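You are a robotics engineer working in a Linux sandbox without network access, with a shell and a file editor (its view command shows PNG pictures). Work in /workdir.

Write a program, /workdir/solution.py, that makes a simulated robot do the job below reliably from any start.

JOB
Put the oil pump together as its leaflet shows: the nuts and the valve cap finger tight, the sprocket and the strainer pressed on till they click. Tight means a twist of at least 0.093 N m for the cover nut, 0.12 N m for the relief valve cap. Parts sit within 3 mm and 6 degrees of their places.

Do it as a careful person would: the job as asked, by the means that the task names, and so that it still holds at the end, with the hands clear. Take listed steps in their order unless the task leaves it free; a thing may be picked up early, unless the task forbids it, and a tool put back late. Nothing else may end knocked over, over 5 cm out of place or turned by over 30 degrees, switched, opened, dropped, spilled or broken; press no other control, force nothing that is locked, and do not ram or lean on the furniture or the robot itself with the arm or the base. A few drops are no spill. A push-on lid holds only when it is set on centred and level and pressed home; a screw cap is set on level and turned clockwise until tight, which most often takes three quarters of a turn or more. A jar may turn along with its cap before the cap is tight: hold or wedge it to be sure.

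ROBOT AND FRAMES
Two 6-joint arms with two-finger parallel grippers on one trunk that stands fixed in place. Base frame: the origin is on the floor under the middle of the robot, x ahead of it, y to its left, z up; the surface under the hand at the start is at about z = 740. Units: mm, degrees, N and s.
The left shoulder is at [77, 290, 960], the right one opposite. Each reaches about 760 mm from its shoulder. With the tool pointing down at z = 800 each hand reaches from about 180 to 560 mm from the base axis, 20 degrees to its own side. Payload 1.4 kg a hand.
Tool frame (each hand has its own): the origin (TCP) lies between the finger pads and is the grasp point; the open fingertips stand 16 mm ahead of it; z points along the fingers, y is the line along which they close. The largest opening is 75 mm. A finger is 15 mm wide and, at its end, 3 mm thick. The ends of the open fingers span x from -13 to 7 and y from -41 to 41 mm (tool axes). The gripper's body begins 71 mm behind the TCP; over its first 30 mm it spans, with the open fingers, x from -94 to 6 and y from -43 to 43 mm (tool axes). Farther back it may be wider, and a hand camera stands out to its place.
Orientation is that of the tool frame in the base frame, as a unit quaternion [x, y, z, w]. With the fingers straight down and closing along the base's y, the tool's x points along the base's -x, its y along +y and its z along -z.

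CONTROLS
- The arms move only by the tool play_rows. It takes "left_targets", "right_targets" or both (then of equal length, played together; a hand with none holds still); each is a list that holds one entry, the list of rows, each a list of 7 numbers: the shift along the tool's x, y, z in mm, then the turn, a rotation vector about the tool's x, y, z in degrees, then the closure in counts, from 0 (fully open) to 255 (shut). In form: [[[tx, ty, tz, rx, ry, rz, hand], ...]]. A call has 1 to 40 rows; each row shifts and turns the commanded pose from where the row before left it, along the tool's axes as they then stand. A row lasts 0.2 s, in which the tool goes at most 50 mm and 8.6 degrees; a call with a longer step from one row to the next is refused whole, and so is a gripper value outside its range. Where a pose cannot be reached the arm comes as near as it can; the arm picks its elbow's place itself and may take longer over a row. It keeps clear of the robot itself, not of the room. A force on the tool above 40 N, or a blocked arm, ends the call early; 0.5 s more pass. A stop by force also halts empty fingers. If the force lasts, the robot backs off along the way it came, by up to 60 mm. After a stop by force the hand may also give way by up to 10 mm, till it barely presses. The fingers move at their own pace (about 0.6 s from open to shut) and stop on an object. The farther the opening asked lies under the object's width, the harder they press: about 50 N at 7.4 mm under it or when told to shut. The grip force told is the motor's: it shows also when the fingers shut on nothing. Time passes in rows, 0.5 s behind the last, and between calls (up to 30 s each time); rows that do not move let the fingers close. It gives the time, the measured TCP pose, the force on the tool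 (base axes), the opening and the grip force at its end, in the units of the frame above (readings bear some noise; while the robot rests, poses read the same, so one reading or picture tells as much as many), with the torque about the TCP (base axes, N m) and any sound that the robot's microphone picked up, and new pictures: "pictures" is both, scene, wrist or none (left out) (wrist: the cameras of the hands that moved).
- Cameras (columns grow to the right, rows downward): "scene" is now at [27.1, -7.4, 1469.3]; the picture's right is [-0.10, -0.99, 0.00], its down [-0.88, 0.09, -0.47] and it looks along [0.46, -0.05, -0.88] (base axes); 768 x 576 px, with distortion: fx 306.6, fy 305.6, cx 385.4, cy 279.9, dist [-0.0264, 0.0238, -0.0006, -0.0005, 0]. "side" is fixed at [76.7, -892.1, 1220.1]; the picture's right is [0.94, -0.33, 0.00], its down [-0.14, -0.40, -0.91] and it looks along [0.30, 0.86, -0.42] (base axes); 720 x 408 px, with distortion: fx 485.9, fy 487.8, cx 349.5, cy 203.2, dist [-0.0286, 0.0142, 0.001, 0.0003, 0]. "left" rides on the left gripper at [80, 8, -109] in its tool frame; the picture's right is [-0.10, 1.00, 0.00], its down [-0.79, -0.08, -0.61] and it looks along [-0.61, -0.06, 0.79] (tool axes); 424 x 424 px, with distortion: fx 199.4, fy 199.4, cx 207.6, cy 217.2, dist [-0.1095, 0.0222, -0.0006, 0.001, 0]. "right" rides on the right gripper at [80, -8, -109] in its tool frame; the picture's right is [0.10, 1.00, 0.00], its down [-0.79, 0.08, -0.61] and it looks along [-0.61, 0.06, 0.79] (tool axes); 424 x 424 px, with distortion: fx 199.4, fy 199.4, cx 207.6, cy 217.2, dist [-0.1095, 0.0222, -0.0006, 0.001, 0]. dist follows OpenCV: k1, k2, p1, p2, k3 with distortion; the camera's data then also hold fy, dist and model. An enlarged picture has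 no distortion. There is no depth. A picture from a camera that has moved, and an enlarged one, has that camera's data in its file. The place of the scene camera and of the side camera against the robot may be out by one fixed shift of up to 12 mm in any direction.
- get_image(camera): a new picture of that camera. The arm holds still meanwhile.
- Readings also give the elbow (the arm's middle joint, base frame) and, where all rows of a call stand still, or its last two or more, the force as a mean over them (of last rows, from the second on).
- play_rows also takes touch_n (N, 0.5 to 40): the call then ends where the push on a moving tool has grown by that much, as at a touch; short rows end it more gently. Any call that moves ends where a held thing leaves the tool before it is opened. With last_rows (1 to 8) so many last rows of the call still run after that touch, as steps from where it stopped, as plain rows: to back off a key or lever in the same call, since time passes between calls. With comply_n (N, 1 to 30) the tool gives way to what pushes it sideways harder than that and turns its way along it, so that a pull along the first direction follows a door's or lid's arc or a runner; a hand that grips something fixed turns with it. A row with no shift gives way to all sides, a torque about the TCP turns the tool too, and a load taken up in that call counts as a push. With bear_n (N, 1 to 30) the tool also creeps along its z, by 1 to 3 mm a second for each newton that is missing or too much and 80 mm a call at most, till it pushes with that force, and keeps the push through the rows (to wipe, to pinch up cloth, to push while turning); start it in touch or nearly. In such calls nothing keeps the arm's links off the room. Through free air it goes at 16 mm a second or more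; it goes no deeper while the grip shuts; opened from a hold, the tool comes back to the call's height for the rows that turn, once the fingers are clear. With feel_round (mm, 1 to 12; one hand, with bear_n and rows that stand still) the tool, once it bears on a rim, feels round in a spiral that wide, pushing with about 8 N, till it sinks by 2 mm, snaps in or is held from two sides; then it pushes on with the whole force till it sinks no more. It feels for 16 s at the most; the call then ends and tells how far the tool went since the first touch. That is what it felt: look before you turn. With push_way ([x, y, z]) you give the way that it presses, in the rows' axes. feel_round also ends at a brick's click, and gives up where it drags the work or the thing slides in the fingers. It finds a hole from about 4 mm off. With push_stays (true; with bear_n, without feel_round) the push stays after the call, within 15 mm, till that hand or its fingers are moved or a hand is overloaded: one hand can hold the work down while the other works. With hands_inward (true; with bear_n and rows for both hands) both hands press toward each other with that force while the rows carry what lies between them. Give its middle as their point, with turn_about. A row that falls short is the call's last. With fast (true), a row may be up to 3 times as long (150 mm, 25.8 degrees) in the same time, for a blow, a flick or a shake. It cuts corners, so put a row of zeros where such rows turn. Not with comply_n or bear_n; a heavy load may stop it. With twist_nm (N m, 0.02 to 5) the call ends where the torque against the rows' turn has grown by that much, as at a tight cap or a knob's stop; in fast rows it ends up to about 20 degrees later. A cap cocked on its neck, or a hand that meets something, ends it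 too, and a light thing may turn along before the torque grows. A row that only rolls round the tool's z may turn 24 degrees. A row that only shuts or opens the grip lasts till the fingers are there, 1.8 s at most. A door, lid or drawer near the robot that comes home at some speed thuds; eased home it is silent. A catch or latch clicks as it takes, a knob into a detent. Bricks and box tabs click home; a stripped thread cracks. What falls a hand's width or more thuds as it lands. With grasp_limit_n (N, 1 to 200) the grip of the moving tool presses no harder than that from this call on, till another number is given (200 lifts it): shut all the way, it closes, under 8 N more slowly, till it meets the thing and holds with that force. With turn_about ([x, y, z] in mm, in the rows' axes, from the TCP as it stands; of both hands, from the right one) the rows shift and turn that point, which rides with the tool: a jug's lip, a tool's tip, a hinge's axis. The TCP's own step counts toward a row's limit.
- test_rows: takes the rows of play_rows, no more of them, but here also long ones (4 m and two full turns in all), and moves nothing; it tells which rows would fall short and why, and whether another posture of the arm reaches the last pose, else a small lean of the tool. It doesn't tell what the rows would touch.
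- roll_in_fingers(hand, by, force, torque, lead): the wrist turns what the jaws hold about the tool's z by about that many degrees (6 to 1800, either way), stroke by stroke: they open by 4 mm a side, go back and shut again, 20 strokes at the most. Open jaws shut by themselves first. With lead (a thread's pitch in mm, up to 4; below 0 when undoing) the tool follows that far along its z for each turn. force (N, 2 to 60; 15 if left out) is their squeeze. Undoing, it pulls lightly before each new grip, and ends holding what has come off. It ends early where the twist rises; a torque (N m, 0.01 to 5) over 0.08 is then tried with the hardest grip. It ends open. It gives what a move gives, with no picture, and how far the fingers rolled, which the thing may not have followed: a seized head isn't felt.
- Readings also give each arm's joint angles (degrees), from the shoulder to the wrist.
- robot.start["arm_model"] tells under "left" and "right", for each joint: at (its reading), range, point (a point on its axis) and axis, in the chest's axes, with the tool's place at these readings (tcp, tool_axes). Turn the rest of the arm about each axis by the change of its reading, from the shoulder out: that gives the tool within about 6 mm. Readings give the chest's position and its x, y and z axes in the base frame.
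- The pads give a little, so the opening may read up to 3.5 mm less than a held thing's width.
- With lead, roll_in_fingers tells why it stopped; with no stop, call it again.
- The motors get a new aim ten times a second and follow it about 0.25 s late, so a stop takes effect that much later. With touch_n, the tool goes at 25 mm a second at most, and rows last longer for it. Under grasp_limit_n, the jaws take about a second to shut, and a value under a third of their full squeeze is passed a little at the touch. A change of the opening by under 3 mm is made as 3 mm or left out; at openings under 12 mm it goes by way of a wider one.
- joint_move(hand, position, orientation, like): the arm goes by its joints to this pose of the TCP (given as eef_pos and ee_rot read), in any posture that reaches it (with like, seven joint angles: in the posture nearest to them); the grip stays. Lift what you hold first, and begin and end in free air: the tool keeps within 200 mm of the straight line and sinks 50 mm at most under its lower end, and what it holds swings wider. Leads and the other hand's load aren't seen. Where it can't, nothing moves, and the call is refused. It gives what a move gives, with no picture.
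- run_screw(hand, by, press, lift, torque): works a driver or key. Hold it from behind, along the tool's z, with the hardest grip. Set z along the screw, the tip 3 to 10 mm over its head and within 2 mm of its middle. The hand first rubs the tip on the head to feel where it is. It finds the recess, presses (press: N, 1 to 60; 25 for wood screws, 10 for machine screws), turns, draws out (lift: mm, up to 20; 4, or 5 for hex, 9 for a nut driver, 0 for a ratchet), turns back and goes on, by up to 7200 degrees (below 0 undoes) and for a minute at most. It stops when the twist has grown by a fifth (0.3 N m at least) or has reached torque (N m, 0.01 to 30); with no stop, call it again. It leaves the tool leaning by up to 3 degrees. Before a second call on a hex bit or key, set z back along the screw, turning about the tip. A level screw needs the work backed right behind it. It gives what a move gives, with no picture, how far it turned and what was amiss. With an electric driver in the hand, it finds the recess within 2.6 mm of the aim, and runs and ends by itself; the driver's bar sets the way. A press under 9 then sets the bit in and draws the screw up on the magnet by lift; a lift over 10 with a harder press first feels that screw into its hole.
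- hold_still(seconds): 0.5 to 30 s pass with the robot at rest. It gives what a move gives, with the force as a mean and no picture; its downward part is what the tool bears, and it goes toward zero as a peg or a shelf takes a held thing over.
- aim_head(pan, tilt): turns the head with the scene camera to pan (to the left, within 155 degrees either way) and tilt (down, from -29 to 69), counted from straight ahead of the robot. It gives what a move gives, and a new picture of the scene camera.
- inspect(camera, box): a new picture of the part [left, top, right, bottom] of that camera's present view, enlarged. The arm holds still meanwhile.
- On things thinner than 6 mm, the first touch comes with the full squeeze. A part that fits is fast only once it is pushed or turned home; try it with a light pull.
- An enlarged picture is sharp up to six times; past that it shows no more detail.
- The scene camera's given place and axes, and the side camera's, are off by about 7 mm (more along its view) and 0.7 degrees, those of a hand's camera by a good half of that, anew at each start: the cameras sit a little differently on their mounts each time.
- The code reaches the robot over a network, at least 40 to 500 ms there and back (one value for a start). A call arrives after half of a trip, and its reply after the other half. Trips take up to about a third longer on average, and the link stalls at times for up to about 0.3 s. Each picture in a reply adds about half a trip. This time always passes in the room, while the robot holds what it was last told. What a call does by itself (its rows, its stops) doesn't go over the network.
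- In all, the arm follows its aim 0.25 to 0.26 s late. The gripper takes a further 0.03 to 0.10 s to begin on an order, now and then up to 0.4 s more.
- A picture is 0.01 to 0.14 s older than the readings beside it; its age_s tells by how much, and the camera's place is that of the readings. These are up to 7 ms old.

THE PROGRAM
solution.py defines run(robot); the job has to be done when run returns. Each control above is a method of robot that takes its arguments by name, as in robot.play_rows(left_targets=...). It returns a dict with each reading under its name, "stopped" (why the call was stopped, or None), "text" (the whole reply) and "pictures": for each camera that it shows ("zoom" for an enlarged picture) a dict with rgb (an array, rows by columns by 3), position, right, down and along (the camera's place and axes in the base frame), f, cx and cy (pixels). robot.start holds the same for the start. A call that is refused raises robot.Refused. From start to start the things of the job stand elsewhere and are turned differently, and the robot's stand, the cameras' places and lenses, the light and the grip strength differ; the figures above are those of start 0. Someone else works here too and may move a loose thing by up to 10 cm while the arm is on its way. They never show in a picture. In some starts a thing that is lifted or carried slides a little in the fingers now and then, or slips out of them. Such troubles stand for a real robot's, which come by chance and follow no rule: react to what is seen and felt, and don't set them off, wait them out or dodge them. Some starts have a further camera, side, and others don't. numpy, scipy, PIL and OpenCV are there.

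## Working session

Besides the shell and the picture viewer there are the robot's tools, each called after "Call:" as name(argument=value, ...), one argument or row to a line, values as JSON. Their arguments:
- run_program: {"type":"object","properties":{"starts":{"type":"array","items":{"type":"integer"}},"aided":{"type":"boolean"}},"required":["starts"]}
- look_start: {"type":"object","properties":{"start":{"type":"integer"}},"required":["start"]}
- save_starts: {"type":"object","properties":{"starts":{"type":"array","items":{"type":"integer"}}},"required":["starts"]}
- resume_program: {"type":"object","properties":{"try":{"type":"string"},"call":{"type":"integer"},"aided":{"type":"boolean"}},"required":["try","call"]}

Start 0 reads:
time_s: 0.0
left_eef_pos: [313.0, 120.9, 1000.2]
left_ee_rot: [0.0, 1.0, 0.001, 0.004]
left_force: [-0.4, -0.2, 0.4]
left_wrist_torque: [0.0, -0.01, 0.04]
left_grip_width: 74.9
left_grasp_force: 0.1
left_joint angles: [31.2, 16.5, 0.0, 80.9, 82.3, 90.3, 31.2]
left_elbow: [140.9, 251.0, 1213.0]
right_eef_pos: [302.4, -139.9, 1010.8]
right_ee_rot: [-0.001, 1.0, 0.0, -0.003]
right_force: [-0.1, -0.4, -0.7]
right_wrist_torque: [-0.01, 0.0, 0.01]
right_grip_width: 74.9
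right_grasp_force: 0.0
right_joint angles: [29.1, 13.0, 0.0, 83.0, 84.3, 89.8, 29.0]
right_elbow: [128.9, -261.1, 1217.1]
chest position: [-0.1, -0.1, 960.1]
chest axes: [[1.0, -0.0002, 0.0], [0.0002, 1.0, 0.0], [0.0, 0.0, 1.0]]
head pan, tilt: [-5.8, 62.2]
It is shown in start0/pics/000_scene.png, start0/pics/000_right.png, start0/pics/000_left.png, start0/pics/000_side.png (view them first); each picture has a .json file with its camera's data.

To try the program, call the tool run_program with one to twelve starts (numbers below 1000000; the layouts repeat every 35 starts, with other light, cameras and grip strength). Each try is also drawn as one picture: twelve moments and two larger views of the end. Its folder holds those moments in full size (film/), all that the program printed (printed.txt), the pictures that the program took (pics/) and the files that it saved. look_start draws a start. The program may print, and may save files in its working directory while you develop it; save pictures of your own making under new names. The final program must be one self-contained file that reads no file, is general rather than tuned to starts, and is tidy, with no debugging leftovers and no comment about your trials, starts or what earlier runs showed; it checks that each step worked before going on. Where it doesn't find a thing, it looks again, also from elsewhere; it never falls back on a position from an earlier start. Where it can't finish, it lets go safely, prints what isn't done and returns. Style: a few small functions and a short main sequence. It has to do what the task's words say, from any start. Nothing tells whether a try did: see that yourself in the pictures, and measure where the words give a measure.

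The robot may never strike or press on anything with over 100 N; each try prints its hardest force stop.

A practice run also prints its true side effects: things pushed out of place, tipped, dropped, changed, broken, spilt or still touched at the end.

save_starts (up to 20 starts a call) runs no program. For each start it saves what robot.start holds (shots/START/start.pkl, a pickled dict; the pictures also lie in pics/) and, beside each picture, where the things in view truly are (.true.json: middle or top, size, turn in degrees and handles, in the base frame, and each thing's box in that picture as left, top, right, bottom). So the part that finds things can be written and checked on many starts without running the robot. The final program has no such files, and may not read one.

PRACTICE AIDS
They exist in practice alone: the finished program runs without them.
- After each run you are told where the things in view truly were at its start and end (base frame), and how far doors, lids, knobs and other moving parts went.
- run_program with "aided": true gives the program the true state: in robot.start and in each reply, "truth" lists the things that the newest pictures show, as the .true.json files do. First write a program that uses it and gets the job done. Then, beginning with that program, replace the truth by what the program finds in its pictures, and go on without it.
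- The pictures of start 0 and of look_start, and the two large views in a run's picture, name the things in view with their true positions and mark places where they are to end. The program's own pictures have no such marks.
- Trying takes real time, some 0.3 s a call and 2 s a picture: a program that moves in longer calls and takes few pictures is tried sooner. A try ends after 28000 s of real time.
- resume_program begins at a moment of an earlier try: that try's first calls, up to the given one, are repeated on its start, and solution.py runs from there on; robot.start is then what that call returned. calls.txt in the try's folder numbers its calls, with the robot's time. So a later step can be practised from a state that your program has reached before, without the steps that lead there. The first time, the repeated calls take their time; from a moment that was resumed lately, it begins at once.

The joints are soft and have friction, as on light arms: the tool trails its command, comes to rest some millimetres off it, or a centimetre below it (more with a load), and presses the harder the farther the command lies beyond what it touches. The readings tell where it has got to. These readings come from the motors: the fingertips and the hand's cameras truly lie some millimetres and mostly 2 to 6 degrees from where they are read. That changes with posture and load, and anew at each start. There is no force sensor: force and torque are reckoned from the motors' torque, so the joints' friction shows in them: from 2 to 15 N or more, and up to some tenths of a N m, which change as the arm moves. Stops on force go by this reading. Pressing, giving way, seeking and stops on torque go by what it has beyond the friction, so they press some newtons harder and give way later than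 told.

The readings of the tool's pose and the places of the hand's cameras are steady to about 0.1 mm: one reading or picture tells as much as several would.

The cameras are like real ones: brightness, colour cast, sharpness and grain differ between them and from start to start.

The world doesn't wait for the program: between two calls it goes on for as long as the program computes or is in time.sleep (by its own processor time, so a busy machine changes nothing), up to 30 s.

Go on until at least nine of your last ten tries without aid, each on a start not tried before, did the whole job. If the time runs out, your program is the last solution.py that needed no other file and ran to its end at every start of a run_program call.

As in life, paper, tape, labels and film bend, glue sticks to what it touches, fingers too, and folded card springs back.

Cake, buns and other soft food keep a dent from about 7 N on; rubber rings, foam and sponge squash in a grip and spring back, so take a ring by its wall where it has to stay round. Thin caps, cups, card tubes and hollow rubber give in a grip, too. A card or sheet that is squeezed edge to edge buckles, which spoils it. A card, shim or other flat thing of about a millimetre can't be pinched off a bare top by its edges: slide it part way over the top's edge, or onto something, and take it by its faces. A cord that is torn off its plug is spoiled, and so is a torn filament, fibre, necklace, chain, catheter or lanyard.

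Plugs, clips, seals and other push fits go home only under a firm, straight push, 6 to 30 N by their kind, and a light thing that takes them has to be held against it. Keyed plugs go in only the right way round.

```bash
cd /workdir; ls -laR . | head -60; for f in start0/pics/*.json; do echo $f; cat $f; echo; done; nproc; free -g; python3 -V; pip list 2>/dev/null
```

```text
.:
total 16
drwxr-xr-x  4 agent agent 4096 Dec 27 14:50 .
drwxr-xr-x 22 root  root  4096 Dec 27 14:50 ..
drwxr-xr-x  2 agent agent 4096 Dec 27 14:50 pics
drwxr-xr-x  3 agent agent 4096 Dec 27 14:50 start0

./pics:
total 8
drwxr-xr-x 2 agent agent 4096 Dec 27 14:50 .
drwxr-xr-x 4 agent agent 4096 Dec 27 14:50 ..

./start0:
total 12
drwxr-xr-x 3 agent agent 4096 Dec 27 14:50 .
drwxr-xr-x 4 agent agent 4096 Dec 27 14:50 ..
drwxr-xr-x 2 agent agent 4096 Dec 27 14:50 pics

./start0/pics:
total 1480
drwxr-xr-x 2 agent agent   4096 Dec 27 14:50 .
drwxr-xr-x 3 agent agent   4096 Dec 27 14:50 ..
-rw-r--r-- 1 agent agent    273 Jan  1  1970 000_left.json
-rw-r--r-- 1 agent agent 223293 Jan  1  1970 000_left.png
-rw-r--r-- 1 agent agent    274 Jan  1  1970 000_right.json
-rw-r--r-- 1 agent agent 233799 Jan  1  1970 000_right.png
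-rw-r--r-- 1 agent agent    275 Jan  1  1970 000_scene.json
-rw-r--r-- 1 agent agent 540445 Jan  1  1970 000_scene.png
-rw-r--r-- 1 agent agent    273 Jan  1  1970 000_side.json
-rw-r--r-- 1 agent agent 483459 Jan  1  1970 000_side.png
start0/pics/000_left.json
{"position": [231.5, 129.6, 1109.9], "right": [0.0986, 0.9951, 0.004], "down": [0.7831, -0.0801, 0.6166], "along": [0.614, -0.0578, -0.7872], "f": 199.4, "cx": 207.6, "cy": 217.2, "fy": 199.4, "dist": [-0.1095, 0.0222, -0.0006, 0.001, 0], "model": "radial", "age_s": 0.026}
start0/pics/000_right.json
{"position": [223.2, -148.1, 1120.1], "right": [-0.0987, 0.9952, 0.003], "down": [0.7912, 0.0767, 0.6067], "along": [0.6035, 0.0623, -0.7949], "f": 199.4, "cx": 207.6, "cy": 217.2, "fy": 199.4, "dist": [-0.1095, 0.0222, -0.0006, 0.001, 0], "model": "radial", "age_s": 0.033}
start0/pics/000_scene.json
{"position": [27.1, -7.4, 1469.3], "right": [-0.1011, -0.9949, 0.0], "down": [-0.8798, 0.0894, -0.4668], "along": [0.4644, -0.0472, -0.8844], "f": 306.6, "cx": 385.4, "cy": 279.9, "fy": 305.6, "dist": [-0.0264, 0.0238, -0.0006, -0.0005, 0], "model": "radial", "age_s": 0.022}
start0/pics/000_side.json
{"position": [76.7, -892.1, 1220.1], "right": [0.9443, -0.3291, 0.0], "down": [-0.1394, -0.3999, -0.9059], "along": [0.2981, 0.8554, -0.4235], "f": 485.9, "cx": 349.5, "cy": 203.2, "fy": 487.8, "dist": [-0.0286, 0.0142, 0.001, 0.0003, 0], "model": "radial", "age_s": 0.041}
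2
               total        used        free      shared  buff/cache   available
Mem:               3           0           3           0           0           3
Swap:              0           0           0
Python 3.13.15
```

View /workdir/start0/pics/000_scene.png

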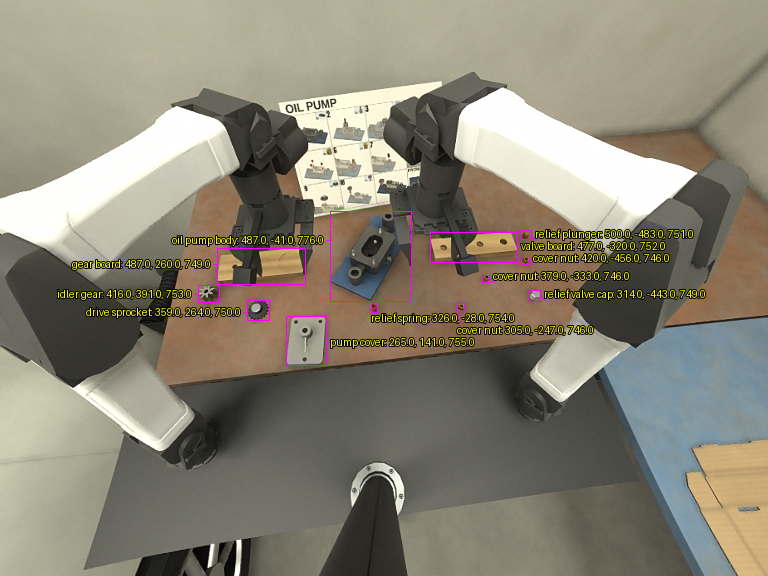

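View /workdir/start0/pics/000_right.png

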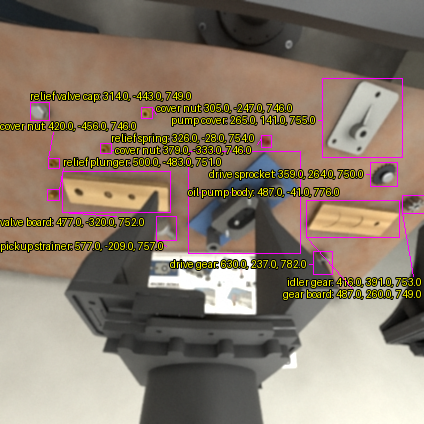

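View /workdir/start0/pics/000_left.png

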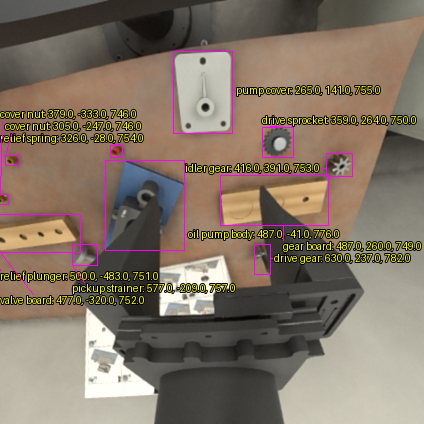

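View /workdir/start0/pics/000_side.png

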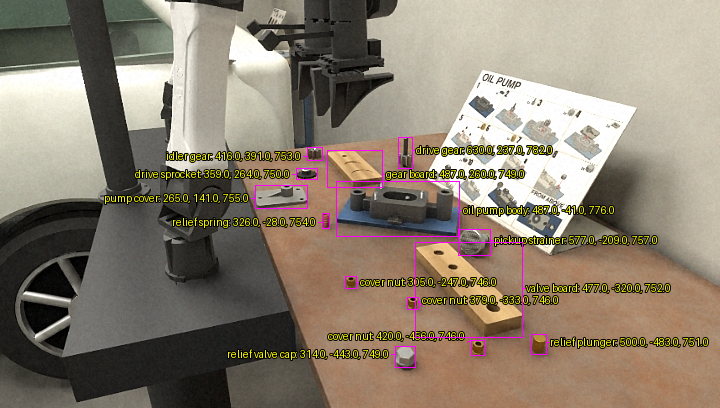

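Call:
save_starts(
  starts=[0,1,2,3,4,5,6,7,8,9,10,11,12,13,14,15,16,17,18,19],
)

```text
shots/0: start.pkl, pics/000_scene.true.json, pics/000_right.true.json, pics/000_left.true.json, pics/000_side.true.json
shots/1: start.pkl, pics/000_scene.true.json, pics/000_right.true.json, pics/000_left.true.json, pics/000_side.true.json
shots/2: start.pkl, pics/000_scene.true.json, pics/000_right.true.json, pics/000_left.true.json, pics/000_side.true.json
shots/3: start.pkl, pics/000_scene.true.json, pics/000_right.true.json, pics/000_left.true.json, pics/000_side.true.json
shots/4: start.pkl, pics/000_scene.true.json, pics/000_right.true.json, pics/000_left.true.json, pics/000_side.true.json
shots/5: start.pkl, pics/000_scene.true.json, pics/000_right.true.json, pics/000_left.true.json, pics/000_side.true.json
shots/6: start.pkl, pics/000_scene.true.json, pics/000_right.true.json, pics/000_left.true.json, pics/000_side.true.json
shots/7: start.pkl, pics/000_scene.true.json, pics/000_right.true.json, pics/000_left.true.json, pics/000_side.true.json
shots/8: start.pkl, pics/000_scene.true.json, pics/000_right.true.json, pics/000_left.true.json, pics/000_side.true.json
shots/9: start.pkl, pics/000_scene.true.json, pics/000_right.true.json, pics/000_left.true.json, pics/000_side.true.json
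shots/10: start.pkl, pics/000_scene.true.json, pics/000_right.true.json, pics/000_left.true.json, pics/000_side.true.json
shots/11: start.pkl, pics/000_scene.true.json, pics/000_right.true.json, pics/000_left.true.json, pics/000_side.true.json
shots/12: start.pkl, pics/000_scene.true.json, pics/000_right.true.json, pics/000_left.true.json, pics/000_side.true.json
shots/13: start.pkl, pics/000_scene.true.json, pics/000_right.true.json, pics/000_left.true.json, pics/000_side.true.json
shots/14: start.pkl, pics/000_scene.true.json, pics/000_right.true.json, pics/000_left.true.json, pics/000_side.true.json
shots/15: start.pkl, pics/000_scene.true.json, pics/000_right.true.json, pics/000_left.true.json, pics/000_side.true.json
shots/16: start.pkl, pics/000_scene.true.json, pics/000_right.true.json, pics/000_left.true.json, pics/000_side.true.json
shots/17: start.pkl, pics/000_scene.true.json, pics/000_right.true.json, pics/000_left.true.json, pics/000_side.true.json
shots/18: start.pkl, pics/000_scene.true.json, pics/000_right.true.json, pics/000_left.true.json, pics/000_side.true.json
shots/19: start.pkl, pics/000_scene.true.json, pics/000_right.true.json, pics/000_left.true.json, pics/000_side.true.json
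```

```bash
cd /workdir; ls -R shots | head -40; python3 -c "
import numpy, scipy, cv2, PIL
print(numpy.__version__, scipy.__version__, cv2.__version__, PIL.__version__)"; python3 -c "help('modules')" 2>/dev/null | tail -80; which gcc g++ cc
```

```text
shots:
0
1
10
11
12
13
14
15
16
17
18
19
2
3
4
5
6
7
8
9

shots/0:
pics
start.pkl

shots/0/pics:
000_left.json
000_left.png
000_left.true.json
000_right.json
000_right.png
000_right.true.json
000_scene.json
000_scene.png
000_scene.true.json
000_side.json
000_side.png
000_side.true.json

2.3.5 1.16.1 4.12.0 12.3.0
__future__          _string             fileinput           resource
__hello__           _strptime           fnmatch             rlcompleter
__phello__          _struct             fractions           robot_link
_abc                _suggestions        fsspec              runpy
_aix_support        _symtable           ftplib              sched
_android_support    _sysconfig          functools           scipy
_apple_support      _sysconfigdata__linux_x86_64-linux-gnu gc                  secrets
_ast                _testbuffer         genericpath         select
_asyncio            _testcapi           getopt              selectors
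_bisect             _testclinic         getpass             shelve
_blake2             _testclinic_limited gettext             shlex
_bz2                _testexternalinspection glfw                shutil
_codecs             _testimportmultiple glob                signal
_codecs_cn          _testinternalcapi   graphlib            site
_codecs_hk          _testlimitedcapi    grp                 smtplib
_codecs_iso2022     _testmultiphase     gzip                socket
_codecs_jp          _testsinglephase    hashlib             socketserver
_codecs_kr          _thread             heapq               sqlite3
_codecs_tw          _threading_local    hmac                sre_compile
_collections        _tokenize           html                sre_constants
_collections_abc    _tracemalloc        http                sre_parse
_colorize           _typing             idlelib             ssl
_compat_pickle      _uuid               imaplib             stat
_compression        _warnings           importlib           statistics
_contextvars        _weakref            importlib_resources string
_csv                _weakrefset         inspect             stringprep
_ctypes             _xxtestfuzz         io                  struct
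_ctypes_test        _zoneinfo           ipaddress           subprocess
_curses             abc                 itertools           symtable
_curses_panel       absl                json                sys
_datetime           antigravity         keyword             sysconfig
_dbm                argparse            linecache           syslog
_decimal            array               locale              tabnanny
_elementtree        ast                 logging             tarfile
_functools          asyncio             lzma                tempfile
_gdbm               atexit              mailbox             termios
_hashlib            base64              marshal             test
_heapq              bdb                 math                textwrap
_imp                binascii            mimetypes           this
_interpchannels     bisect              mmap                threading
_interpqueues       builtins            modulefinder        time
_interpreters       bz2                 mujoco              timeit
_io                 cProfile            multiprocessing     tkinter
_ios_support        calendar            netrc               token
_json               cmath               ntpath              tokenize
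_locale             cmd                 nturl2path          tomllib
_lsprof             code                numbers             trace
_lzma               codecs              numpy               traceback
_markupbase         codeop              opcode              tracemalloc
_md5                collections         operator            tty
_multibytecodec     colorsys            optparse            turtle
_multiprocessing    compileall          os                  turtledemo
_opcode             concurrent          pathlib             types
_opcode_metadata    configparser        pdb                 typing
_operator           contextlib          pickle              typing_extensions
_osx_support        contextvars         pickletools         unicodedata
_pickle             copy                pkgutil             unittest
_posixshmem         copyreg             platform            urllib
_posixsubprocess    csv                 plistlib            uuid
_py_abc             ctypes              poplib              venv
_pydatetime         curses              posix               warnings
_pydecimal          cv2                 posixpath           wave
_pyio               dataclasses         pprint              weakref
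_pylong             datetime            profile             webbrowser
_pyrepl             dbm                 pstats              wsgiref
_queue              decimal             pty                 xml
_random             difflib             pwd                 xmlrpc
_sha1               dis                 py_compile          xxlimited
_sha2               doctest             pyclbr              xxlimited_35
_sha3               email               pydoc               xxsubtype
_signal             encodings           pydoc_data          zipapp
_sitebuiltins       ensurepip           pyexpat             zipfile
_socket             enum                queue               zipimport
_sqlite3            errno               quopri              zipp
_sre                etils               random              zlib
_ssl                faulthandler        re                  zoneinfo

Enter any module name to get more help.  Or, type "modules spam" to search
for modules whose name or summary contain the string "spam".
which: no gcc in (/usr/local/sbin:/usr/local/bin:/usr/sbin:/usr/bin:/sbin:/bin)
which: no g++ in (/usr/local/sbin:/usr/local/bin:/usr/sbin:/usr/bin:/sbin:/bin)
which: no cc in (/usr/local/sbin:/usr/local/bin:/usr/sbin:/usr/bin:/sbin:/bin)
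```

```bash
cd /workdir; cat shots/0/pics/000_scene.true.json; echo; python3 -c "
import pickle, numpy as np
s=pickle.load(open('shots/0/start.pkl','rb'))
for k,v in s.items():
    if k=='pictures':
        for c,p in v.items(): print(c,{a:(b if a!='rgb' else b.shape) for a,b in p.items()})
    else: print(k,':',v)
"
```

```text
{"time_s": 0.0, "things": [{"name": "oil pump body", "centre": [487.0, -41.0, 776.0], "size": [250.0, 120.0, 72.0], "yaw": -34.0, "tilt": 0, "foot_top_z": [740.0, 812.0], "box": [330, 211, 411, 301]}, {"name": "drive gear", "centre": [630.0, 237.0, 782.0], "size": [40.0, 40.0, 83.0], "yaw": 123.0, "tilt": 0, "foot_top_z": [740.0, 823.0]}, {"name": "idler gear", "centre": [416.0, 391.0, 753.0], "size": [40.0, 40.0, 25.0], "yaw": -116.0, "tilt": 0, "foot_top_z": [740.0, 765.0], "box": [198, 285, 219, 302]}, {"name": "pump cover", "centre": [265.0, 141.0, 755.0], "size": [116.0, 84.0, 30.0], "yaw": 175.0, "tilt": 0, "foot_top_z": [740.0, 770.0], "box": [286, 316, 326, 365]}, {"name": "relief plunger", "centre": [500.0, -483.0, 751.0], "size": [16.0, 16.0, 22.0], "yaw": -18.0, "tilt": 0, "foot_top_z": [740.0, 762.0], "box": [521, 230, 531, 239]}, {"name": "relief spring", "centre": [326.0, -28.0, 754.0], "size": [14.0, 14.0, 28.0], "yaw": 151.0, "tilt": 0, "foot_top_z": [740.0, 767.0], "box": [371, 303, 377, 312]}, {"name": "cover nut", "centre": [305.0, -247.0, 746.0], "size": [16.0, 16.0, 13.0], "yaw": 133.0, "tilt": 0, "foot_top_z": [740.0, 753.0], "box": [457, 303, 464, 311]}, {"name": "cover nut", "centre": [379.0, -333.0, 746.0], "size": [16.0, 16.0, 13.0], "yaw": 5.0, "tilt": 0, "foot_top_z": [740.0, 753.0], "box": [482, 275, 489, 282]}, {"name": "cover nut", "centre": [420.0, -456.0, 746.0], "size": [16.0, 16.0, 13.0], "yaw": 2.0, "tilt": 0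, "foot_top_z": [740.0, 753.0], "box": [521, 257, 529, 264]}, {"name": "drive sprocket", "centre": [359.0, 264.0, 750.0], "size": [52.0, 52.0, 20.0], "yaw": -179.0, "tilt": 0, "foot_top_z": [740.0, 759.0], "box": [247, 300, 269, 320]}, {"name": "relief valve cap", "centre": [314.0, -443.0, 749.0], "size": [27.0, 27.0, 19.0], "yaw": 179.0, "tilt": 0, "foot_top_z": [740.0, 759.0], "box": [529, 290, 540, 301]}, {"name": "pickup strainer", "centre": [577.0, -209.0, 757.0], "size": [48.0, 48.0, 68.0], "yaw": 86.0, "tilt": 74, "foot_top_z": [718.0, 797.0]}, {"name": "gear board", "centre": [487.0, 260.0, 749.0], "size": [224.0, 80.0, 18.0], "yaw": -90.0, "tilt": 0, "foot_top_z": [740.0, 758.0], "box": [217, 248, 305, 284]}, {"name": "valve board", "centre": [477.0, -320.0, 752.0], "size": [230.0, 64.0, 24.0], "yaw": -90.0, "tilt": 0, "foot_top_z": [740.0, 764.0], "box": [430, 232, 517, 262]}]}
stopped : None
text : time_s: 0.0
left_eef_pos: [313.0, 120.9, 1000.2]
left_ee_rot: [0.0, 1.0, 0.001, 0.004]
left_force: [-0.4, -0.2, 0.4]
left_wrist_torque: [0.0, -0.01, 0.04]
left_grip_width: 74.9
left_grasp_force: 0.1
left_joint angles: [31.2, 16.5, 0.0, 80.9, 82.3, 90.3, 31.2]
left_elbow: [140.9, 251.0, 1213.0]
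right_eef_pos: [302.4, -139.9, 1010.8]
right_ee_rot: [-0.001, 1.0, 0.0, -0.003]
right_force: [-0.1, -0.4, -0.7]
right_wrist_torque: [-0.01, 0.0, 0.01]
right_grip_width: 74.9
right_grasp_force: 0.0
right_joint angles: [29.1, 13.0, 0.0, 83.0, 84.3, 89.8, 29.0]
right_elbow: [128.9, -261.1, 1217.1]
chest position: [-0.1, -0.1, 960.1]
chest axes: [[1.0, -0.0002, 0.0], [0.0002, 1.0, 0.0], [0.0, 0.0, 1.0]]
head pan, tilt: [-5.8, 62.2]
time_s : 0.0
left_eef_pos : [313.0, 120.9, 1000.2]
left_ee_rot : [0.0, 1.0, 0.001, 0.004]
left_force : [-0.4, -0.2, 0.4]
left_wrist_torque : [0.0, -0.01, 0.04]
left_grip_width : 74.9
left_grasp_force : 0.1
left_joint angles : [31.2, 16.5, 0.0, 80.9, 82.3, 90.3, 31.2]
left_elbow : [140.9, 251.0, 1213.0]
right_eef_pos : [302.4, -139.9, 1010.8]
right_ee_rot : [-0.001, 1.0, 0.0, -0.003]
right_force : [-0.1, -0.4, -0.7]
right_wrist_torque : [-0.01, 0.0, 0.01]
right_grip_width : 74.9
right_grasp_force : 0.0
right_joint angles : [29.1, 13.0, 0.0, 83.0, 84.3, 89.8, 29.0]
right_elbow : [128.9, -261.1, 1217.1]
chest position : [-0.1, -0.1, 960.1]
chest axes : [[1.0, -0.0002, 0.0], [0.0002, 1.0, 0.0], [0.0, 0.0, 1.0]]
head pan, tilt : [-5.8, 62.2]
scene {'position': array([  27.1,   -7.4, 1469.3]), 'right': array([-0.1011, -0.9949,  0.    ]), 'down': array([-0.8798,  0.0894, -0.4668]), 'along': array([ 0.4644, -0.0472, -0.8844]), 'f': 306.6, 'cx': 385.4, 'cy': 279.9, 'fy': 305.6, 'dist': array([-0.0264,  0.0238, -0.0006, -0.0005,  0.    ]), 'model': 'radial', 'age_s': 0.022, 'rgb': (576, 768, 3)}
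right {'position': array([ 223.2, -148.1, 1120.1]), 'right': array([-0.0987,  0.9952,  0.003 ]), 'down': array([0.7912, 0.0767, 0.6067]), 'along': array([ 0.6035,  0.0623, -0.7949]), 'f': 199.4, 'cx': 207.6, 'cy': 217.2, 'fy': 199.4, 'dist': array([-0.1095,  0.0222, -0.0006,  0.001 ,  0.    ]), 'model': 'radial', 'age_s': 0.033, 'rgb': (424, 424, 3)}
left {'position': array([ 231.5,  129.6, 1109.9]), 'right': array([0.0986, 0.9951, 0.004 ]), 'down': array([ 0.7831, -0.0801,  0.6166]), 'along': array([ 0.614 , -0.0578, -0.7872]), 'f': 199.4, 'cx': 207.6, 'cy': 217.2, 'fy': 199.4, 'dist': array([-0.1095,  0.0222, -0.0006,  0.001 ,  0.    ]), 'model': 'radial', 'age_s': 0.026, 'rgb': (424, 424, 3)}
side {'position': array([  76.7, -892.1, 1220.1]), 'right': array([ 0.9443, -0.3291,  0.    ]), 'down': array([-0.1394, -0.3999, -0.9059]), 'along': array([ 0.2981,  0.8554, -0.4235]), 'f': 485.9, 'cx': 349.5, 'cy': 203.2, 'fy': 487.8, 'dist': array([-0.0286,  0.0142,  0.001 ,  0.0003,  0.    ]), 'model': 'radial', 'age_s': 0.041, 'rgb': (408, 720, 3)}
arm_model : {'left': {'at': [31.21, 16.49, 0.0, 80.95, 82.29, 90.26, 31.2], 'range': [[-148.0, 173.0], [-88.0, 118.0], [0.0, 0.0], [2.0, 175.0], [-88.0, 88.0], [2.0, 178.0], [-118.0, 118.0]], 'point': [[60.0, 300.0, -40.9], [77.1, 289.6, 0.0], [77.1, 289.6, 0.0], [141.2, 250.8, 253.1], [355.6, 120.9, 280.9], [389.7, 100.2, 207.1], [356.2, 120.7, 171.6]], 'axis': [[0.0, 0.0, -1.0], [0.5182, 0.8553, 0.0], [0.0, 0.0, 0.0], [0.5182, 0.8553, 0.0], [0.5182, 0.8553, 0.0], [0.8553, -0.5182, 0.0048], [-0.0064, -0.0014, 1.0]], 'slides': [False, False, False, False, False, False, False], 'tcp': [313.0, 120.9, 40.3], 'tool_axes': [[-1.0, 0.0001, -0.0064], [0.0001, 1.0, 0.0014], [0.0064, 0.0014, -1.0]]}, 'right': {'at': [29.11, 13.04, 0.0, 83.02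, 84.25, 89.78, 28.99], 'range': [[-148.0, 173.0], [-88.0, 118.0], [0.0, 0.0], [2.0, 175.0], [-88.0, 88.0], [2.0, 178.0], [-118.0, 118.0]], 'point': [[60.0, -300.0, -40.9], [77.5, -290.2, 0.0], [77.5, -290.2, 0.0], [129.5, -261.3, 257.2], [347.9, -139.7, 291.0], [382.1, -120.7, 216.7], [347.3, -139.9, 181.7]], 'axis': [[0.0, 0.0, 1.0], [-0.4865, 0.8737, 0.0], [0.0, 0.0, 0.0], [-0.4865, 0.8737, 0.0], [-0.4865, 0.8737, 0.0], [-0.8737, -0.4865, 0.0056], [-0.0067, 0.0006, -1.0]], 'slides': [False, False, False, False, False, False, False], 'tcp': [302.5, -139.9, 51.0], 'tool_axes': [[-1.0, -0.002, 0.0067], [-0.002, 1.0, 0.0006], [-0.0067, 0.0006, -1.0]]}}
```

Call:
save_starts(
  starts=[20,21,22,23,24,25,26,27,28,29,30,31,32,33,34],
)

```text
shots/20: start.pkl, pics/000_scene.true.json, pics/000_right.true.json, pics/000_left.true.json, pics/000_side.true.json
shots/21: start.pkl, pics/000_scene.true.json, pics/000_right.true.json, pics/000_left.true.json, pics/000_side.true.json
shots/22: start.pkl, pics/000_scene.true.json, pics/000_right.true.json, pics/000_left.true.json, pics/000_side.true.json
shots/23: start.pkl, pics/000_scene.true.json, pics/000_right.true.json, pics/000_left.true.json, pics/000_side.true.json
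shots/24: start.pkl, pics/000_scene.true.json, pics/000_right.true.json, pics/000_left.true.json, pics/000_side.true.json
shots/25: start.pkl, pics/000_scene.true.json, pics/000_right.true.json, pics/000_left.true.json, pics/000_side.true.json
shots/26: start.pkl, pics/000_scene.true.json, pics/000_right.true.json, pics/000_left.true.json, pics/000_side.true.json
shots/27: start.pkl, pics/000_scene.true.json, pics/000_right.true.json, pics/000_left.true.json, pics/000_side.true.json
shots/28: start.pkl, pics/000_scene.true.json, pics/000_right.true.json, pics/000_left.true.json, pics/000_side.true.json
shots/29: start.pkl, pics/000_scene.true.json, pics/000_right.true.json, pics/000_left.true.json, pics/000_side.true.json
shots/30: start.pkl, pics/000_scene.true.json, pics/000_right.true.json, pics/000_left.true.json, pics/000_side.true.json
shots/31: start.pkl, pics/000_scene.true.json, pics/000_right.true.json, pics/000_left.true.json, pics/000_side.true.json
shots/32: start.pkl, pics/000_scene.true.json, pics/000_right.true.json, pics/000_left.true.json, pics/000_side.true.json
shots/33: start.pkl, pics/000_scene.true.json, pics/000_right.true.json, pics/000_left.true.json, pics/000_side.true.json
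shots/34: start.pkl, pics/000_scene.true.json, pics/000_right.true.json, pics/000_left.true.json, pics/000_side.true.json
```

```bash
cd /workdir; mkdir -p dev; cat > dev/lay.py <<'E'
import json,glob,pickle
for s in range(35):
    t=json.load(open(f'shots/{s}/pics/000_scene.true.json'))['things']
    st=pickle.load(open(f'shots/{s}/start.pkl','rb'))
    print('==',s,list(st['pictures']), st['head pan, tilt'], st['chest position'], st['pictures']['scene']['position'])
    print('  '+'; '.join(f"{x['name'].split()[-1] if x['name'].split()[-1] not in('gear','board') else x['name']} {tuple(int(v) for v in x['centre'])} y{x['yaw']:.0f}"+(f" T{x['tilt']}" if x['tilt'] else '') for x in t))
E
python3 dev/lay.py
```

```text
== 0 ['scene', 'right', 'left', 'side'] [-5.8, 62.2] [-0.1, -0.1, 960.1] [  27.1   -7.4 1469.3]
  body (487, -41, 776) y-34; drive gear (630, 237, 782) y123; idler gear (416, 391, 753) y-116; cover (265, 141, 755) y175; plunger (500, -483, 751) y-18; spring (326, -28, 754) y151; nut (305, -247, 746) y133; nut (379, -333, 746) y5; nut (420, -456, 746) y2; sprocket (359, 264, 750) y-179; cap (314, -443, 749) y179; strainer (577, -209, 757) y86 T74; gear board (487, 260, 749) y-90; valve board (477, -320, 752) y-90
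== 1 ['scene', 'right', 'left', 'side'] [-9.5, 62.9] [-0.2, -0.0, 960.1] [  25.3  -11.9 1468.3]
  body (484, -22, 776) y-88; drive gear (682, 306, 782) y-144; idler gear (299, 303, 753) y-85; cover (291, 98, 755) y-107; plunger (351, -145, 751) y111; spring (319, -96, 754) y36; nut (357, -33, 746) y51; nut (605, -490, 746) y54; nut (309, -45, 746) y-83; sprocket (535, 230, 759) y137 T22; cap (535, -360, 749) y-29; strainer (267, -391, 757) y-98 T74; gear board (439, 308, 749) y-71; valve board (477, -320, 752) y-90; leaflet (741, -58, 873) y-93
== 2 ['scene', 'right', 'left', 'side'] [5.4, 58.9] [-0.0, -0.0, 960.0] [  31.9    7.4 1473.6]
  body (552, 43, 776) y-84; drive gear (433, 513, 755) y-168 T108; idler gear (416, 343, 753) y30; cover (381, 238, 755) y86; plunger (400, -403, 751) y104; spring (566, -139, 754) y-59; nut (379, 107, 746) y-180; nut (667, -262, 746) y-47; nut (456, -279, 746) y92; sprocket (403, 33, 750) y-112; cap (359, -285, 749) y-81; strainer (365, -140, 757) y89 T74; valve board (527, -270, 752) y-90; gear board (493, 307, 749) y-86
== 3 ['scene', 'right', 'left', 'side'] [3.0, 64.5] [-0.0, -0.0, 960.0] [  23.9    3.6 1466.3]
  body (288, 322, 776) y-78; drive gear (301, -21, 782) y-26; idler gear (417, 57, 753) y-99; cover (254, 98, 755) y-72; plunger (319, -389, 751) y2; spring (333, -357, 754) y-179; nut (458, 61, 746) y-131; nut (315, -462, 746) y24; nut (215, -193, 746) y167; sprocket (528, 348, 750) y-57; cap (257, -107, 749) y175; strainer (302, -269, 757) y162 T74; valve board (427, -270, 752) y-90; gear board (437, 310, 749) y-90
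== 4 ['scene', 'right', 'left', 'side'] [3.9, 59.8] [0.2, -0.1, 960.0] [  30.9    5.2 1472.5]
  body (525, -72, 776) y3; drive gear (380, 396, 782) y127; idler gear (530, 111, 753) y87; cover (381, 166, 755) y10; plunger (401, 82, 751) y-10; spring (416, -216, 754) y135; nut (291, 18, 746) y-96; nut (465, -305, 746) y138; nut (277, -57, 746) y62; sprocket (627, 159, 750) y-56; cap (425, -346, 749) y95; strainer (356, -219, 757) y-37 T74; gear board (537, 310, 749) y-90; valve board (527, -270, 752) y-90
== 5 ['scene', 'right', 'left', 'side'] [24.6, 55.4] [-0.0, 0.3, 960.0] [  29.6   34.7 1478.6]
  body (453, 38, 776) y-11; drive gear (375, 432, 782) y-75; idler gear (521, 393, 753) y174; cover (315, 307, 755) y-101; plunger (296, -132, 751) y-136; spring (408, -101, 754) y-168; nut (246, -212, 746) y-11; nut (398, -168, 746) y100; nut (405, -217, 746) y14; sprocket (441, 201, 750) y81; cap (557, -237, 749) y-45; strainer (326, -204, 757) y149 T74; gear board (495, 266, 749) y-70; valve board (477, -270, 752) y-90
== 6 ['scene', 'right', 'left', 'side'] [13.8, 66.8] [0.1, 0.1, 960.0] [  18.6   15.8 1463.6]
  body (459, 90, 776) y-90; drive gear (379, 377, 782) y106; idler gear (451, 509, 753) y157; cover (236, 50, 755) y70; plunger (364, -362, 751) y167; spring (253, -337, 754) y-56; nut (388, -74, 746) y13; nut (529, -135, 746) y-111; nut (502, -70, 746) y77; sprocket (459, 375, 768) y-87; cap (364, -280, 749) y65; strainer (243, -125, 757) y-40 T74; gear board (493, 352, 749) y-100; valve board (427, -220, 752) y-90
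== 7 ['scene', 'right', 'left', 'side'] [-4.1, 59.1] [-0.0, -0.0, 960.0] [  31.9   -5.6 1473.4]
  body (513, -39, 776) y16; drive gear (707, 286, 782) y169; idler gear (541, 365, 753) y-164; cover (417, 217, 755) y103; plunger (434, -436, 751) y-93; spring (309, -424, 754) y131; nut (438, -379, 746) y-41; nut (336, -388, 746) y111; nut (505, -497, 746) y59; sprocket (320, -3, 750) y125; cap (465, -203, 749) y96; strainer (628, -323, 757) y-40 T74; valve board (521, -326, 752) y-86; gear board (537, 210, 749) y-90
== 8 ['scene', 'right', 'left', 'side'] [-1.5, 66.8] [0.0, -0.1, 960.2] [  20.4   -1.8 1463.6]
  body (402, 15, 776) y-159; drive gear (255, 308, 782) y-55; idler gear (335, 221, 753) y18; cover (215, 196, 755) y176; plunger (315, -332, 748) y-92 T90; spring (289, -199, 754) y-145; nut (227, -92, 746) y-60; nut (566, -65, 746) y155; nut (349, -192, 746) y-25; sprocket (396, 404, 750) y29; cap (222, -372, 749) y-174; strainer (424, -166, 757) y63 T74; valve board (383, -359, 752) y-81; gear board (424, 256, 749) y-88
== 9 ['scene', 'right', 'left', 'side'] [-14.4, 65.1] [-0.0, -0.1, 959.9] [  20.8  -17.2 1465.6]
  body (384, -52, 776) y174; drive gear (371, 319, 790) y-81; idler gear (507, 299, 753) y106; cover (235, 158, 755) y93; plunger (417, -164, 751) y86; spring (230, -293, 754) y-15; nut (432, -453, 746) y-92; nut (351, -279, 746) y50; nut (309, -470, 746) y64; sprocket (531, 75, 750) y12; cap (557, -273, 753) y-100 T104; strainer (237, -467, 757) y-132 T74; valve board (498, -306, 752) y-97; gear board (382, 249, 749) y-81; leaflet (711, -178, 873) y-94
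== 10 ['scene', 'right', 'left', 'side'] [6.8, 57.6] [-0.1, 0.1, 959.9] [  33.6    9.5 1475.4]
  body (536, -79, 776) y0; drive gear (673, 479, 782) y14; idler gear (547, 118, 753) y-132; cover (431, 132, 755) y85; plunger (686, -192, 751) y-112; spring (426, -171, 754) y-130; nut (366, -55, 746) y-155; nut (608, -428, 746) y96; nut (415, -235, 746) y-117; sprocket (418, 385, 750) y-22; cap (508, -236, 749) y57; strainer (449, -310, 757) y-49 T74; valve board (577, -270, 752) y-90; gear board (587, 310, 749) y-90
== 11 ['scene', 'right', 'left', 'side'] [0.1, 64.5] [0.2, -0.1, 959.8] [2.4100e+01 1.0000e-01 1.4664e+03]Traceback (most recent call last):
  File "/workdir/dev/lay.py", line 6, in <module>
    print('  '+'; '.join(f"{x['name'].split()[-1] if x['name'].split()[-1] not in('gear','board') else x['name']} {tuple(int(v) for v in x['centre'])} y{x['yaw']:.0f}"+(f" T{x['tilt']}" if x['tilt'] else '') for x in t))
               ~~~~~~~~~^^^^^^^^^^^^^^^^^^^^^^^^^^^^^^^^^^^^^^^^^^^^^^^^^^^^^^^^^^^^^^^^^^^^^^^^^^^^^^^^^^^^^^^^^^^^^^^^^^^^^^^^^^^^^^^^^^^^^^^^^^^^^^^^^^^^^^^^^^^^^^^^^^^^^^^^^^^^^^^^^^^^^^^^^^^^^^^^^^^^^^^^^^^^^^^^^^^
  File "/workdir/dev/lay.py", line 6, in <genexpr>
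    print('  '+'; '.join(f"{x['name'].split()[-1] if x['name'].split()[-1] not in('gear','board') else x['name']} {tuple(int(v) for v in x['centre'])} y{x['yaw']:.0f}"+(f" T{x['tilt']}" if x['tilt'] else '') for x in t))
                                                                                                                                                         ~^^^^^^^
KeyError: 'yaw'
```

```bash
cd /workdir; cat > solution.py <<'E'
import numpy as np
from PIL import Image
def run(robot):
    r=robot.aim_head(pan=0,tilt=45)
    print(r['text'])
    def mv(rows_l, rows_r):
        return robot.play_rows(left_targets=[rows_l], right_targets=[rows_r], pictures='both')
    r=mv([[0,30,0,0,0,0,0]]*8,[[0,-30,0,0,0,0,0]]*8)
    print(r['text'])
    r=robot.inspect(camera='scene',box=[280,160,500,330])
    print({k:v for k,v in r['pictures']['zoom'].items() if k!='rgb'}, r['pictures']['zoom']['rgb'].shape)
    print(r['text'])
    for x in (280,345,410):
        for y in (175,220,265):
            r=robot.inspect(camera='scene',box=[x,y,x+85,y+64])
    print({k:v for k,v in r['pictures']['zoom'].items() if k!='rgb'}, r['pictures']['zoom']['rgb'].shape)
E
```

```text
(no output)
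```

Call:
run_program(
  starts=[0],
  aided=true,
)

```text
start 0: the program ran to its end; ended at 9 s after 12 calls; force stops 0; side effects: none; picture: runs/003_start0/film.png
truly, at the start (base frame, mm): oil pump body middle [487.0, -41.0, 776.0], turned -34.0 degrees; drive gear middle [630.0, 237.0, 782.0], turned 123.0 degrees; idler gear middle [416.0, 391.0, 753.0], turned -116.0 degrees; pump cover middle [265.0, 141.0, 755.0], turned 175.0 degrees; relief plunger middle [500.0, -483.0, 751.0], turned -18.0 degrees; relief spring middle [326.0, -28.0, 754.0], turned 151.0 degrees; cover nut middle [305.0, -247.0, 746.0], turned 133.0 degrees; cover nut middle [379.0, -333.0, 746.0], turned 5.0 degrees; cover nut middle [420.0, -456.0, 746.0], turned 2.0 degrees; drive sprocket middle [359.0, 264.0, 750.0], turned -179.0 degrees; relief valve cap middle [314.0, -443.0, 749.0], turned 179.0 degrees; pickup strainer middle [577.0, -209.0, 757.0], turned 86.0 degrees; gear board middle [487.0, 260.0, 749.0], turned -90.0 degrees; valve board middle [477.0, -320.0, 752.0], turned -90.0 degrees
truly, at the end (base frame, mm): oil pump body middle [487.0, -41.0, 776.0], turned -34.0 degrees; drive gear middle [630.0, 237.0, 782.0], turned 123.0 degrees; idler gear middle [416.0, 391.0, 753.0], turned -116.0 degrees; pump cover middle [265.0, 141.0, 755.0], turned 175.0 degrees; relief plunger middle [500.0, -483.0, 751.0], turned -18.0 degrees; relief spring middle [326.0, -28.0, 754.0], turned 151.0 degrees; cover nut middle [305.0, -247.0, 746.0], turned 133.0 degrees; cover nut middle [379.0, -333.0, 746.0], turned 5.0 degrees; cover nut middle [420.0, -456.0, 746.0], turned 2.0 degrees; drive sprocket middle [359.0, 264.0, 750.0], turned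 -179.0 degrees; relief valve cap middle [314.0, -443.0, 749.0], turned 179.0 degrees; pickup strainer middle [577.0, -209.0, 757.0], turned 86.0 degrees; valve board middle [477.0, -320.0, 752.0], turned -90.0 degrees; gear board middle [487.0, 260.0, 749.0], turned -90.0 degrees
time_s: 1.4
left_eef_pos: [313.1, 121.0, 1000.2]
left_ee_rot: [0.0, 1.0, 0.001, 0.004]
left_force: [0.4, 0.3, -0.3]
left_wrist_torque: [0.03, -0.03, -0.03]
left_grip_width: 74.9
left_grasp_force: 0.1
left_joint angles: [31.2, 16.5, 0.0, 80.9, 82.3, 90.3, 31.2]
left_elbow: [140.9, 251.0, 1213.0]
right_eef_pos: [302.5, -139.9, 1010.8]
right_ee_rot: [-0.001, 1.0, 0.0, -0.003]
right_force: [-0.6, 0.1, 0.3]
right_wrist_torque: [0.0, -0.01, -0.01]
right_grip_width: 74.9
right_grasp_force: 0.1
right_joint angles: [29.1, 13.0, 0.0, 83.0, 84.3, 89.8, 29.0]
right_elbow: [130.0, -261.0, 1217.1]
chest position: [-0.1, -0.1, 960.1]
chest axes: [[1.0, 0.0, 0.0], [0.0, 1.0, 0.0], [0.0, 0.0, 1.0]]
head pan, tilt: [0.0, 44.9]
time_s: 4.0
left_eef_pos: [312.7, 361.2, 1001.5]
left_ee_rot: [0.0, 1.0, 0.005, 0.004]
left_force: [-1.2, -0.9, -1.5]
left_wrist_torque: [0.05, -0.03, 0.04]
left_grip_width: 74.9
left_grasp_force: 0.1
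left_joint angles: [-11.4, 6.3, 0.0, 93.0, 80.1, 90.5, -11.4]
left_elbow: [108.0, 309.9, 1221.9]
right_eef_pos: [302.4, -381.4, 1010.0]
right_ee_rot: [0.0, 1.0, -0.005, -0.004]
right_force: [0.2, 0.2, -0.2]
right_wrist_torque: [-0.02, 0.02, -0.04]
right_grip_width: 74.9
right_grasp_force: 0.1
right_joint angles: [-15.5, 6.1, 0.0, 91.4, 82.8, 90.7, -15.5]
right_elbow: [106.0, -312.9, 1222.0]
left joints allow a turn about the tool's z of: [110.0, -140.0]
right joints allow a turn about the tool's z of: [140.0, -100.0]
chest position: [-0.1, -0.1, 960.1]
chest axes: [[1.0, 0.0, 0.0], [0.0, 1.0, 0.0], [0.0, 0.0, 1.0]]
head pan, tilt: [0.0, 44.9]
{'position': array([4.960e+01, 1.000e-01, 1.495e+03]), 'right': array([ 8.e-04, -1.e+00,  0.e+00]), 'down': array([-7.059e-01, -6.000e-04, -7.083e-01]), 'along': array([ 7.083e-01,  6.000e-04, -7.059e-01]), 'f': 1030.0, 'cx': 367.9, 'cy': 406.1, 'age_s': 0.036} (576, 768, 3)
3.36 times; it has an f, cx and cy of its own
{'position': array([4.960e+01, 1.000e-01, 1.495e+03]), 'right': array([ 8.e-04, -1.e+00,  0.e+00]), 'down': array([-7.059e-01, -6.000e-04, -7.083e-01]), 'along': array([ 7.083e-01,  6.000e-04, -7.059e-01]), 'f': 2736.1, 'cx': -217.1, 'cy': 133.8, 'age_s': 0.052} (576, 768, 3)
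```

```bash
cd /workdir; ls -R runs/003_start0; cat runs/003_start0/calls.txt; cat shots/11/pics/000_scene.true.json
```

```text
runs/003_start0:
calls.txt
film
film.png
pics
printed.txt
solution.py

runs/003_start0/film:
00_0s.png
01_0s.png
02_1s.png
03_1s.png
04_1s.png
05_4s.png
06_4s.png
07_9s.png
08_9s.png
09_9s.png
10_9s.png
11_9s.png

runs/003_start0/pics:
000_left.json
000_left.png
000_right.json
000_right.png
000_scene.json
000_scene.png
000_side.json
000_side.png
001_scene.json
001_scene.png
002_left.json
002_left.png
002_right.json
002_right.png
002_scene.json
002_scene.png
003_zoom.json
003_zoom.png
004_zoom.json
004_zoom.png
005_zoom.json
005_zoom.png
006_zoom.json
006_zoom.png
007_zoom.json
007_zoom.png
008_zoom.json
008_zoom.png
009_zoom.json
009_zoom.png
010_zoom.json
010_zoom.png
011_zoom.json
011_zoom.png
012_zoom.json
012_zoom.png
1 1.4 s aim_head
2 4.0 s play_rows
3 4.8 s inspect
4 5.3 s inspect
5 5.7 s inspect
6 6.2 s inspect
7 6.7 s inspect
8 7.2 s inspect
9 7.7 s inspect
10 8.2 s inspect
11 8.6 s inspect
12 9.1 s inspect
{"time_s": 0.0, "things": [{"name": "oil pump body", "centre": [543.0, 48.0, 776.0], "size": [250.0, 120.0, 72.0], "yaw": 91.0, "tilt": 0, "foot_top_z": [740.0, 812.0], "box": [318, 204, 410, 247]}, {"name": "drive gear", "centre": [741.0, 294.0, 782.0], "size": [40.0, 40.0, 83.0], "yaw": -156.0, "tilt": 0, "foot_top_z": [740.0, 823.0], "box": [277, 153, 292, 177]}, {"name": "idler gear", "centre": [477.0, 435.0, 759.0], "size": [40.0, 40.0, 25.0], "yaw": 106.0, "tilt": 90, "foot_top_z": [733.0, 784.0]}, {"name": "pump cover", "centre": [382.0, 166.0, 755.0], "size": [116.0, 84.0, 30.0], "yaw": 95.0, "tilt": 0, "foot_top_z": [740.0, 770.0], "box": [293, 262, 340, 296]}, {"name": "relief plunger", "centre": [390.0, 59.0, 751.0], "size":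 [16.0, 16.0, 22.0], "yaw": 16.0, "tilt": 0, "foot_top_z": [740.0, 762.0], "box": [355, 271, 362, 279]}, {"name": "relief spring", "centre": [391.0, -369.0, 754.0], "size": [14.0, 14.0, 28.0], "yaw": -140.0, "tilt": 0, "foot_top_z": [740.0, 767.0], "box": [519, 271, 528, 280]}, {"name": "cover nut", "centre": [375.0, -79.0, 746.0], "size": [16.0, 16.0, 13.0], "yaw": 50.0, "tilt": 0, "foot_top_z": [740.0, 753.0], "box": [408, 278, 415, 286]}, {"name": "cover nut", "centre": [489.0, -343.0, 746.0], "size": [16.0, 16.0, 13.0], "yaw": 64.0, "tilt": 0, "foot_top_z": [740.0, 753.0], "box": [502, 241, 510, 248]}, {"name": "cover nut", "centre": [361.0, -289.0, 746.0], "size": [16.0, 16.0, 13.0], "yaw": -126.0, "tilt": 0, "foot_top_z": [740.0, 753.0], "box": [489, 283, 498, 291]}, {"name": "drive sprocket", "centre": [583.0, 487.0, 759.0], "size": [52.0, 52.0, 20.0], "yaw": 11.0, "tilt": 21, "foot_top_z": [739.0, 778.0]}, {"name": "relief valve cap", "centre": [429.0, -60.0, 749.0], "size": [27.0, 27.0, 19.0], "yaw": 81.0, "tilt": 0, "foot_top_z": [740.0, 759.0], "box": [399, 257, 410, 267]}, {"name": "pickup strainer", "centre": [476.0, -442.0, 757.0], "size": [48.0, 48.0, 68.0], "yaw": 77.0, "tilt": 74, "foot_top_z": [723.0, 792.0], "box": [536, 232, 556, 260]}, {"name": "gear board", "centre": [559.0, 347.0, 749.0], "size": [224.0, 80.0, 18.0], "yaw": -84.0, "tilt": 0, "foot_top_z": [740.0, 758.0], "box": [247, 205, 300, 236]}, {"name": "valve board", "centre": [577.0, -270.0, 752.0], "size": [230.0, 64.0, 24.0], "yaw": -90.0, "tilt": 0, "foot_top_z": [740.0, 764.0], "box": [435, 205, 520, 229]}, {"name": "brake pad box right front ear", "centre": [-24.0, -567.0, 741.0], "handles": [[-3.0, -571.0, 741.0]], "moves": "turns", "axis": [0.0, -1.0, 0.0], "pivot": [-51.0, -566.0, 741.0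], "now": -0.0, "shut_open": [90.0, 0.0], "box": [645, 443, 674, 476]}]}
```

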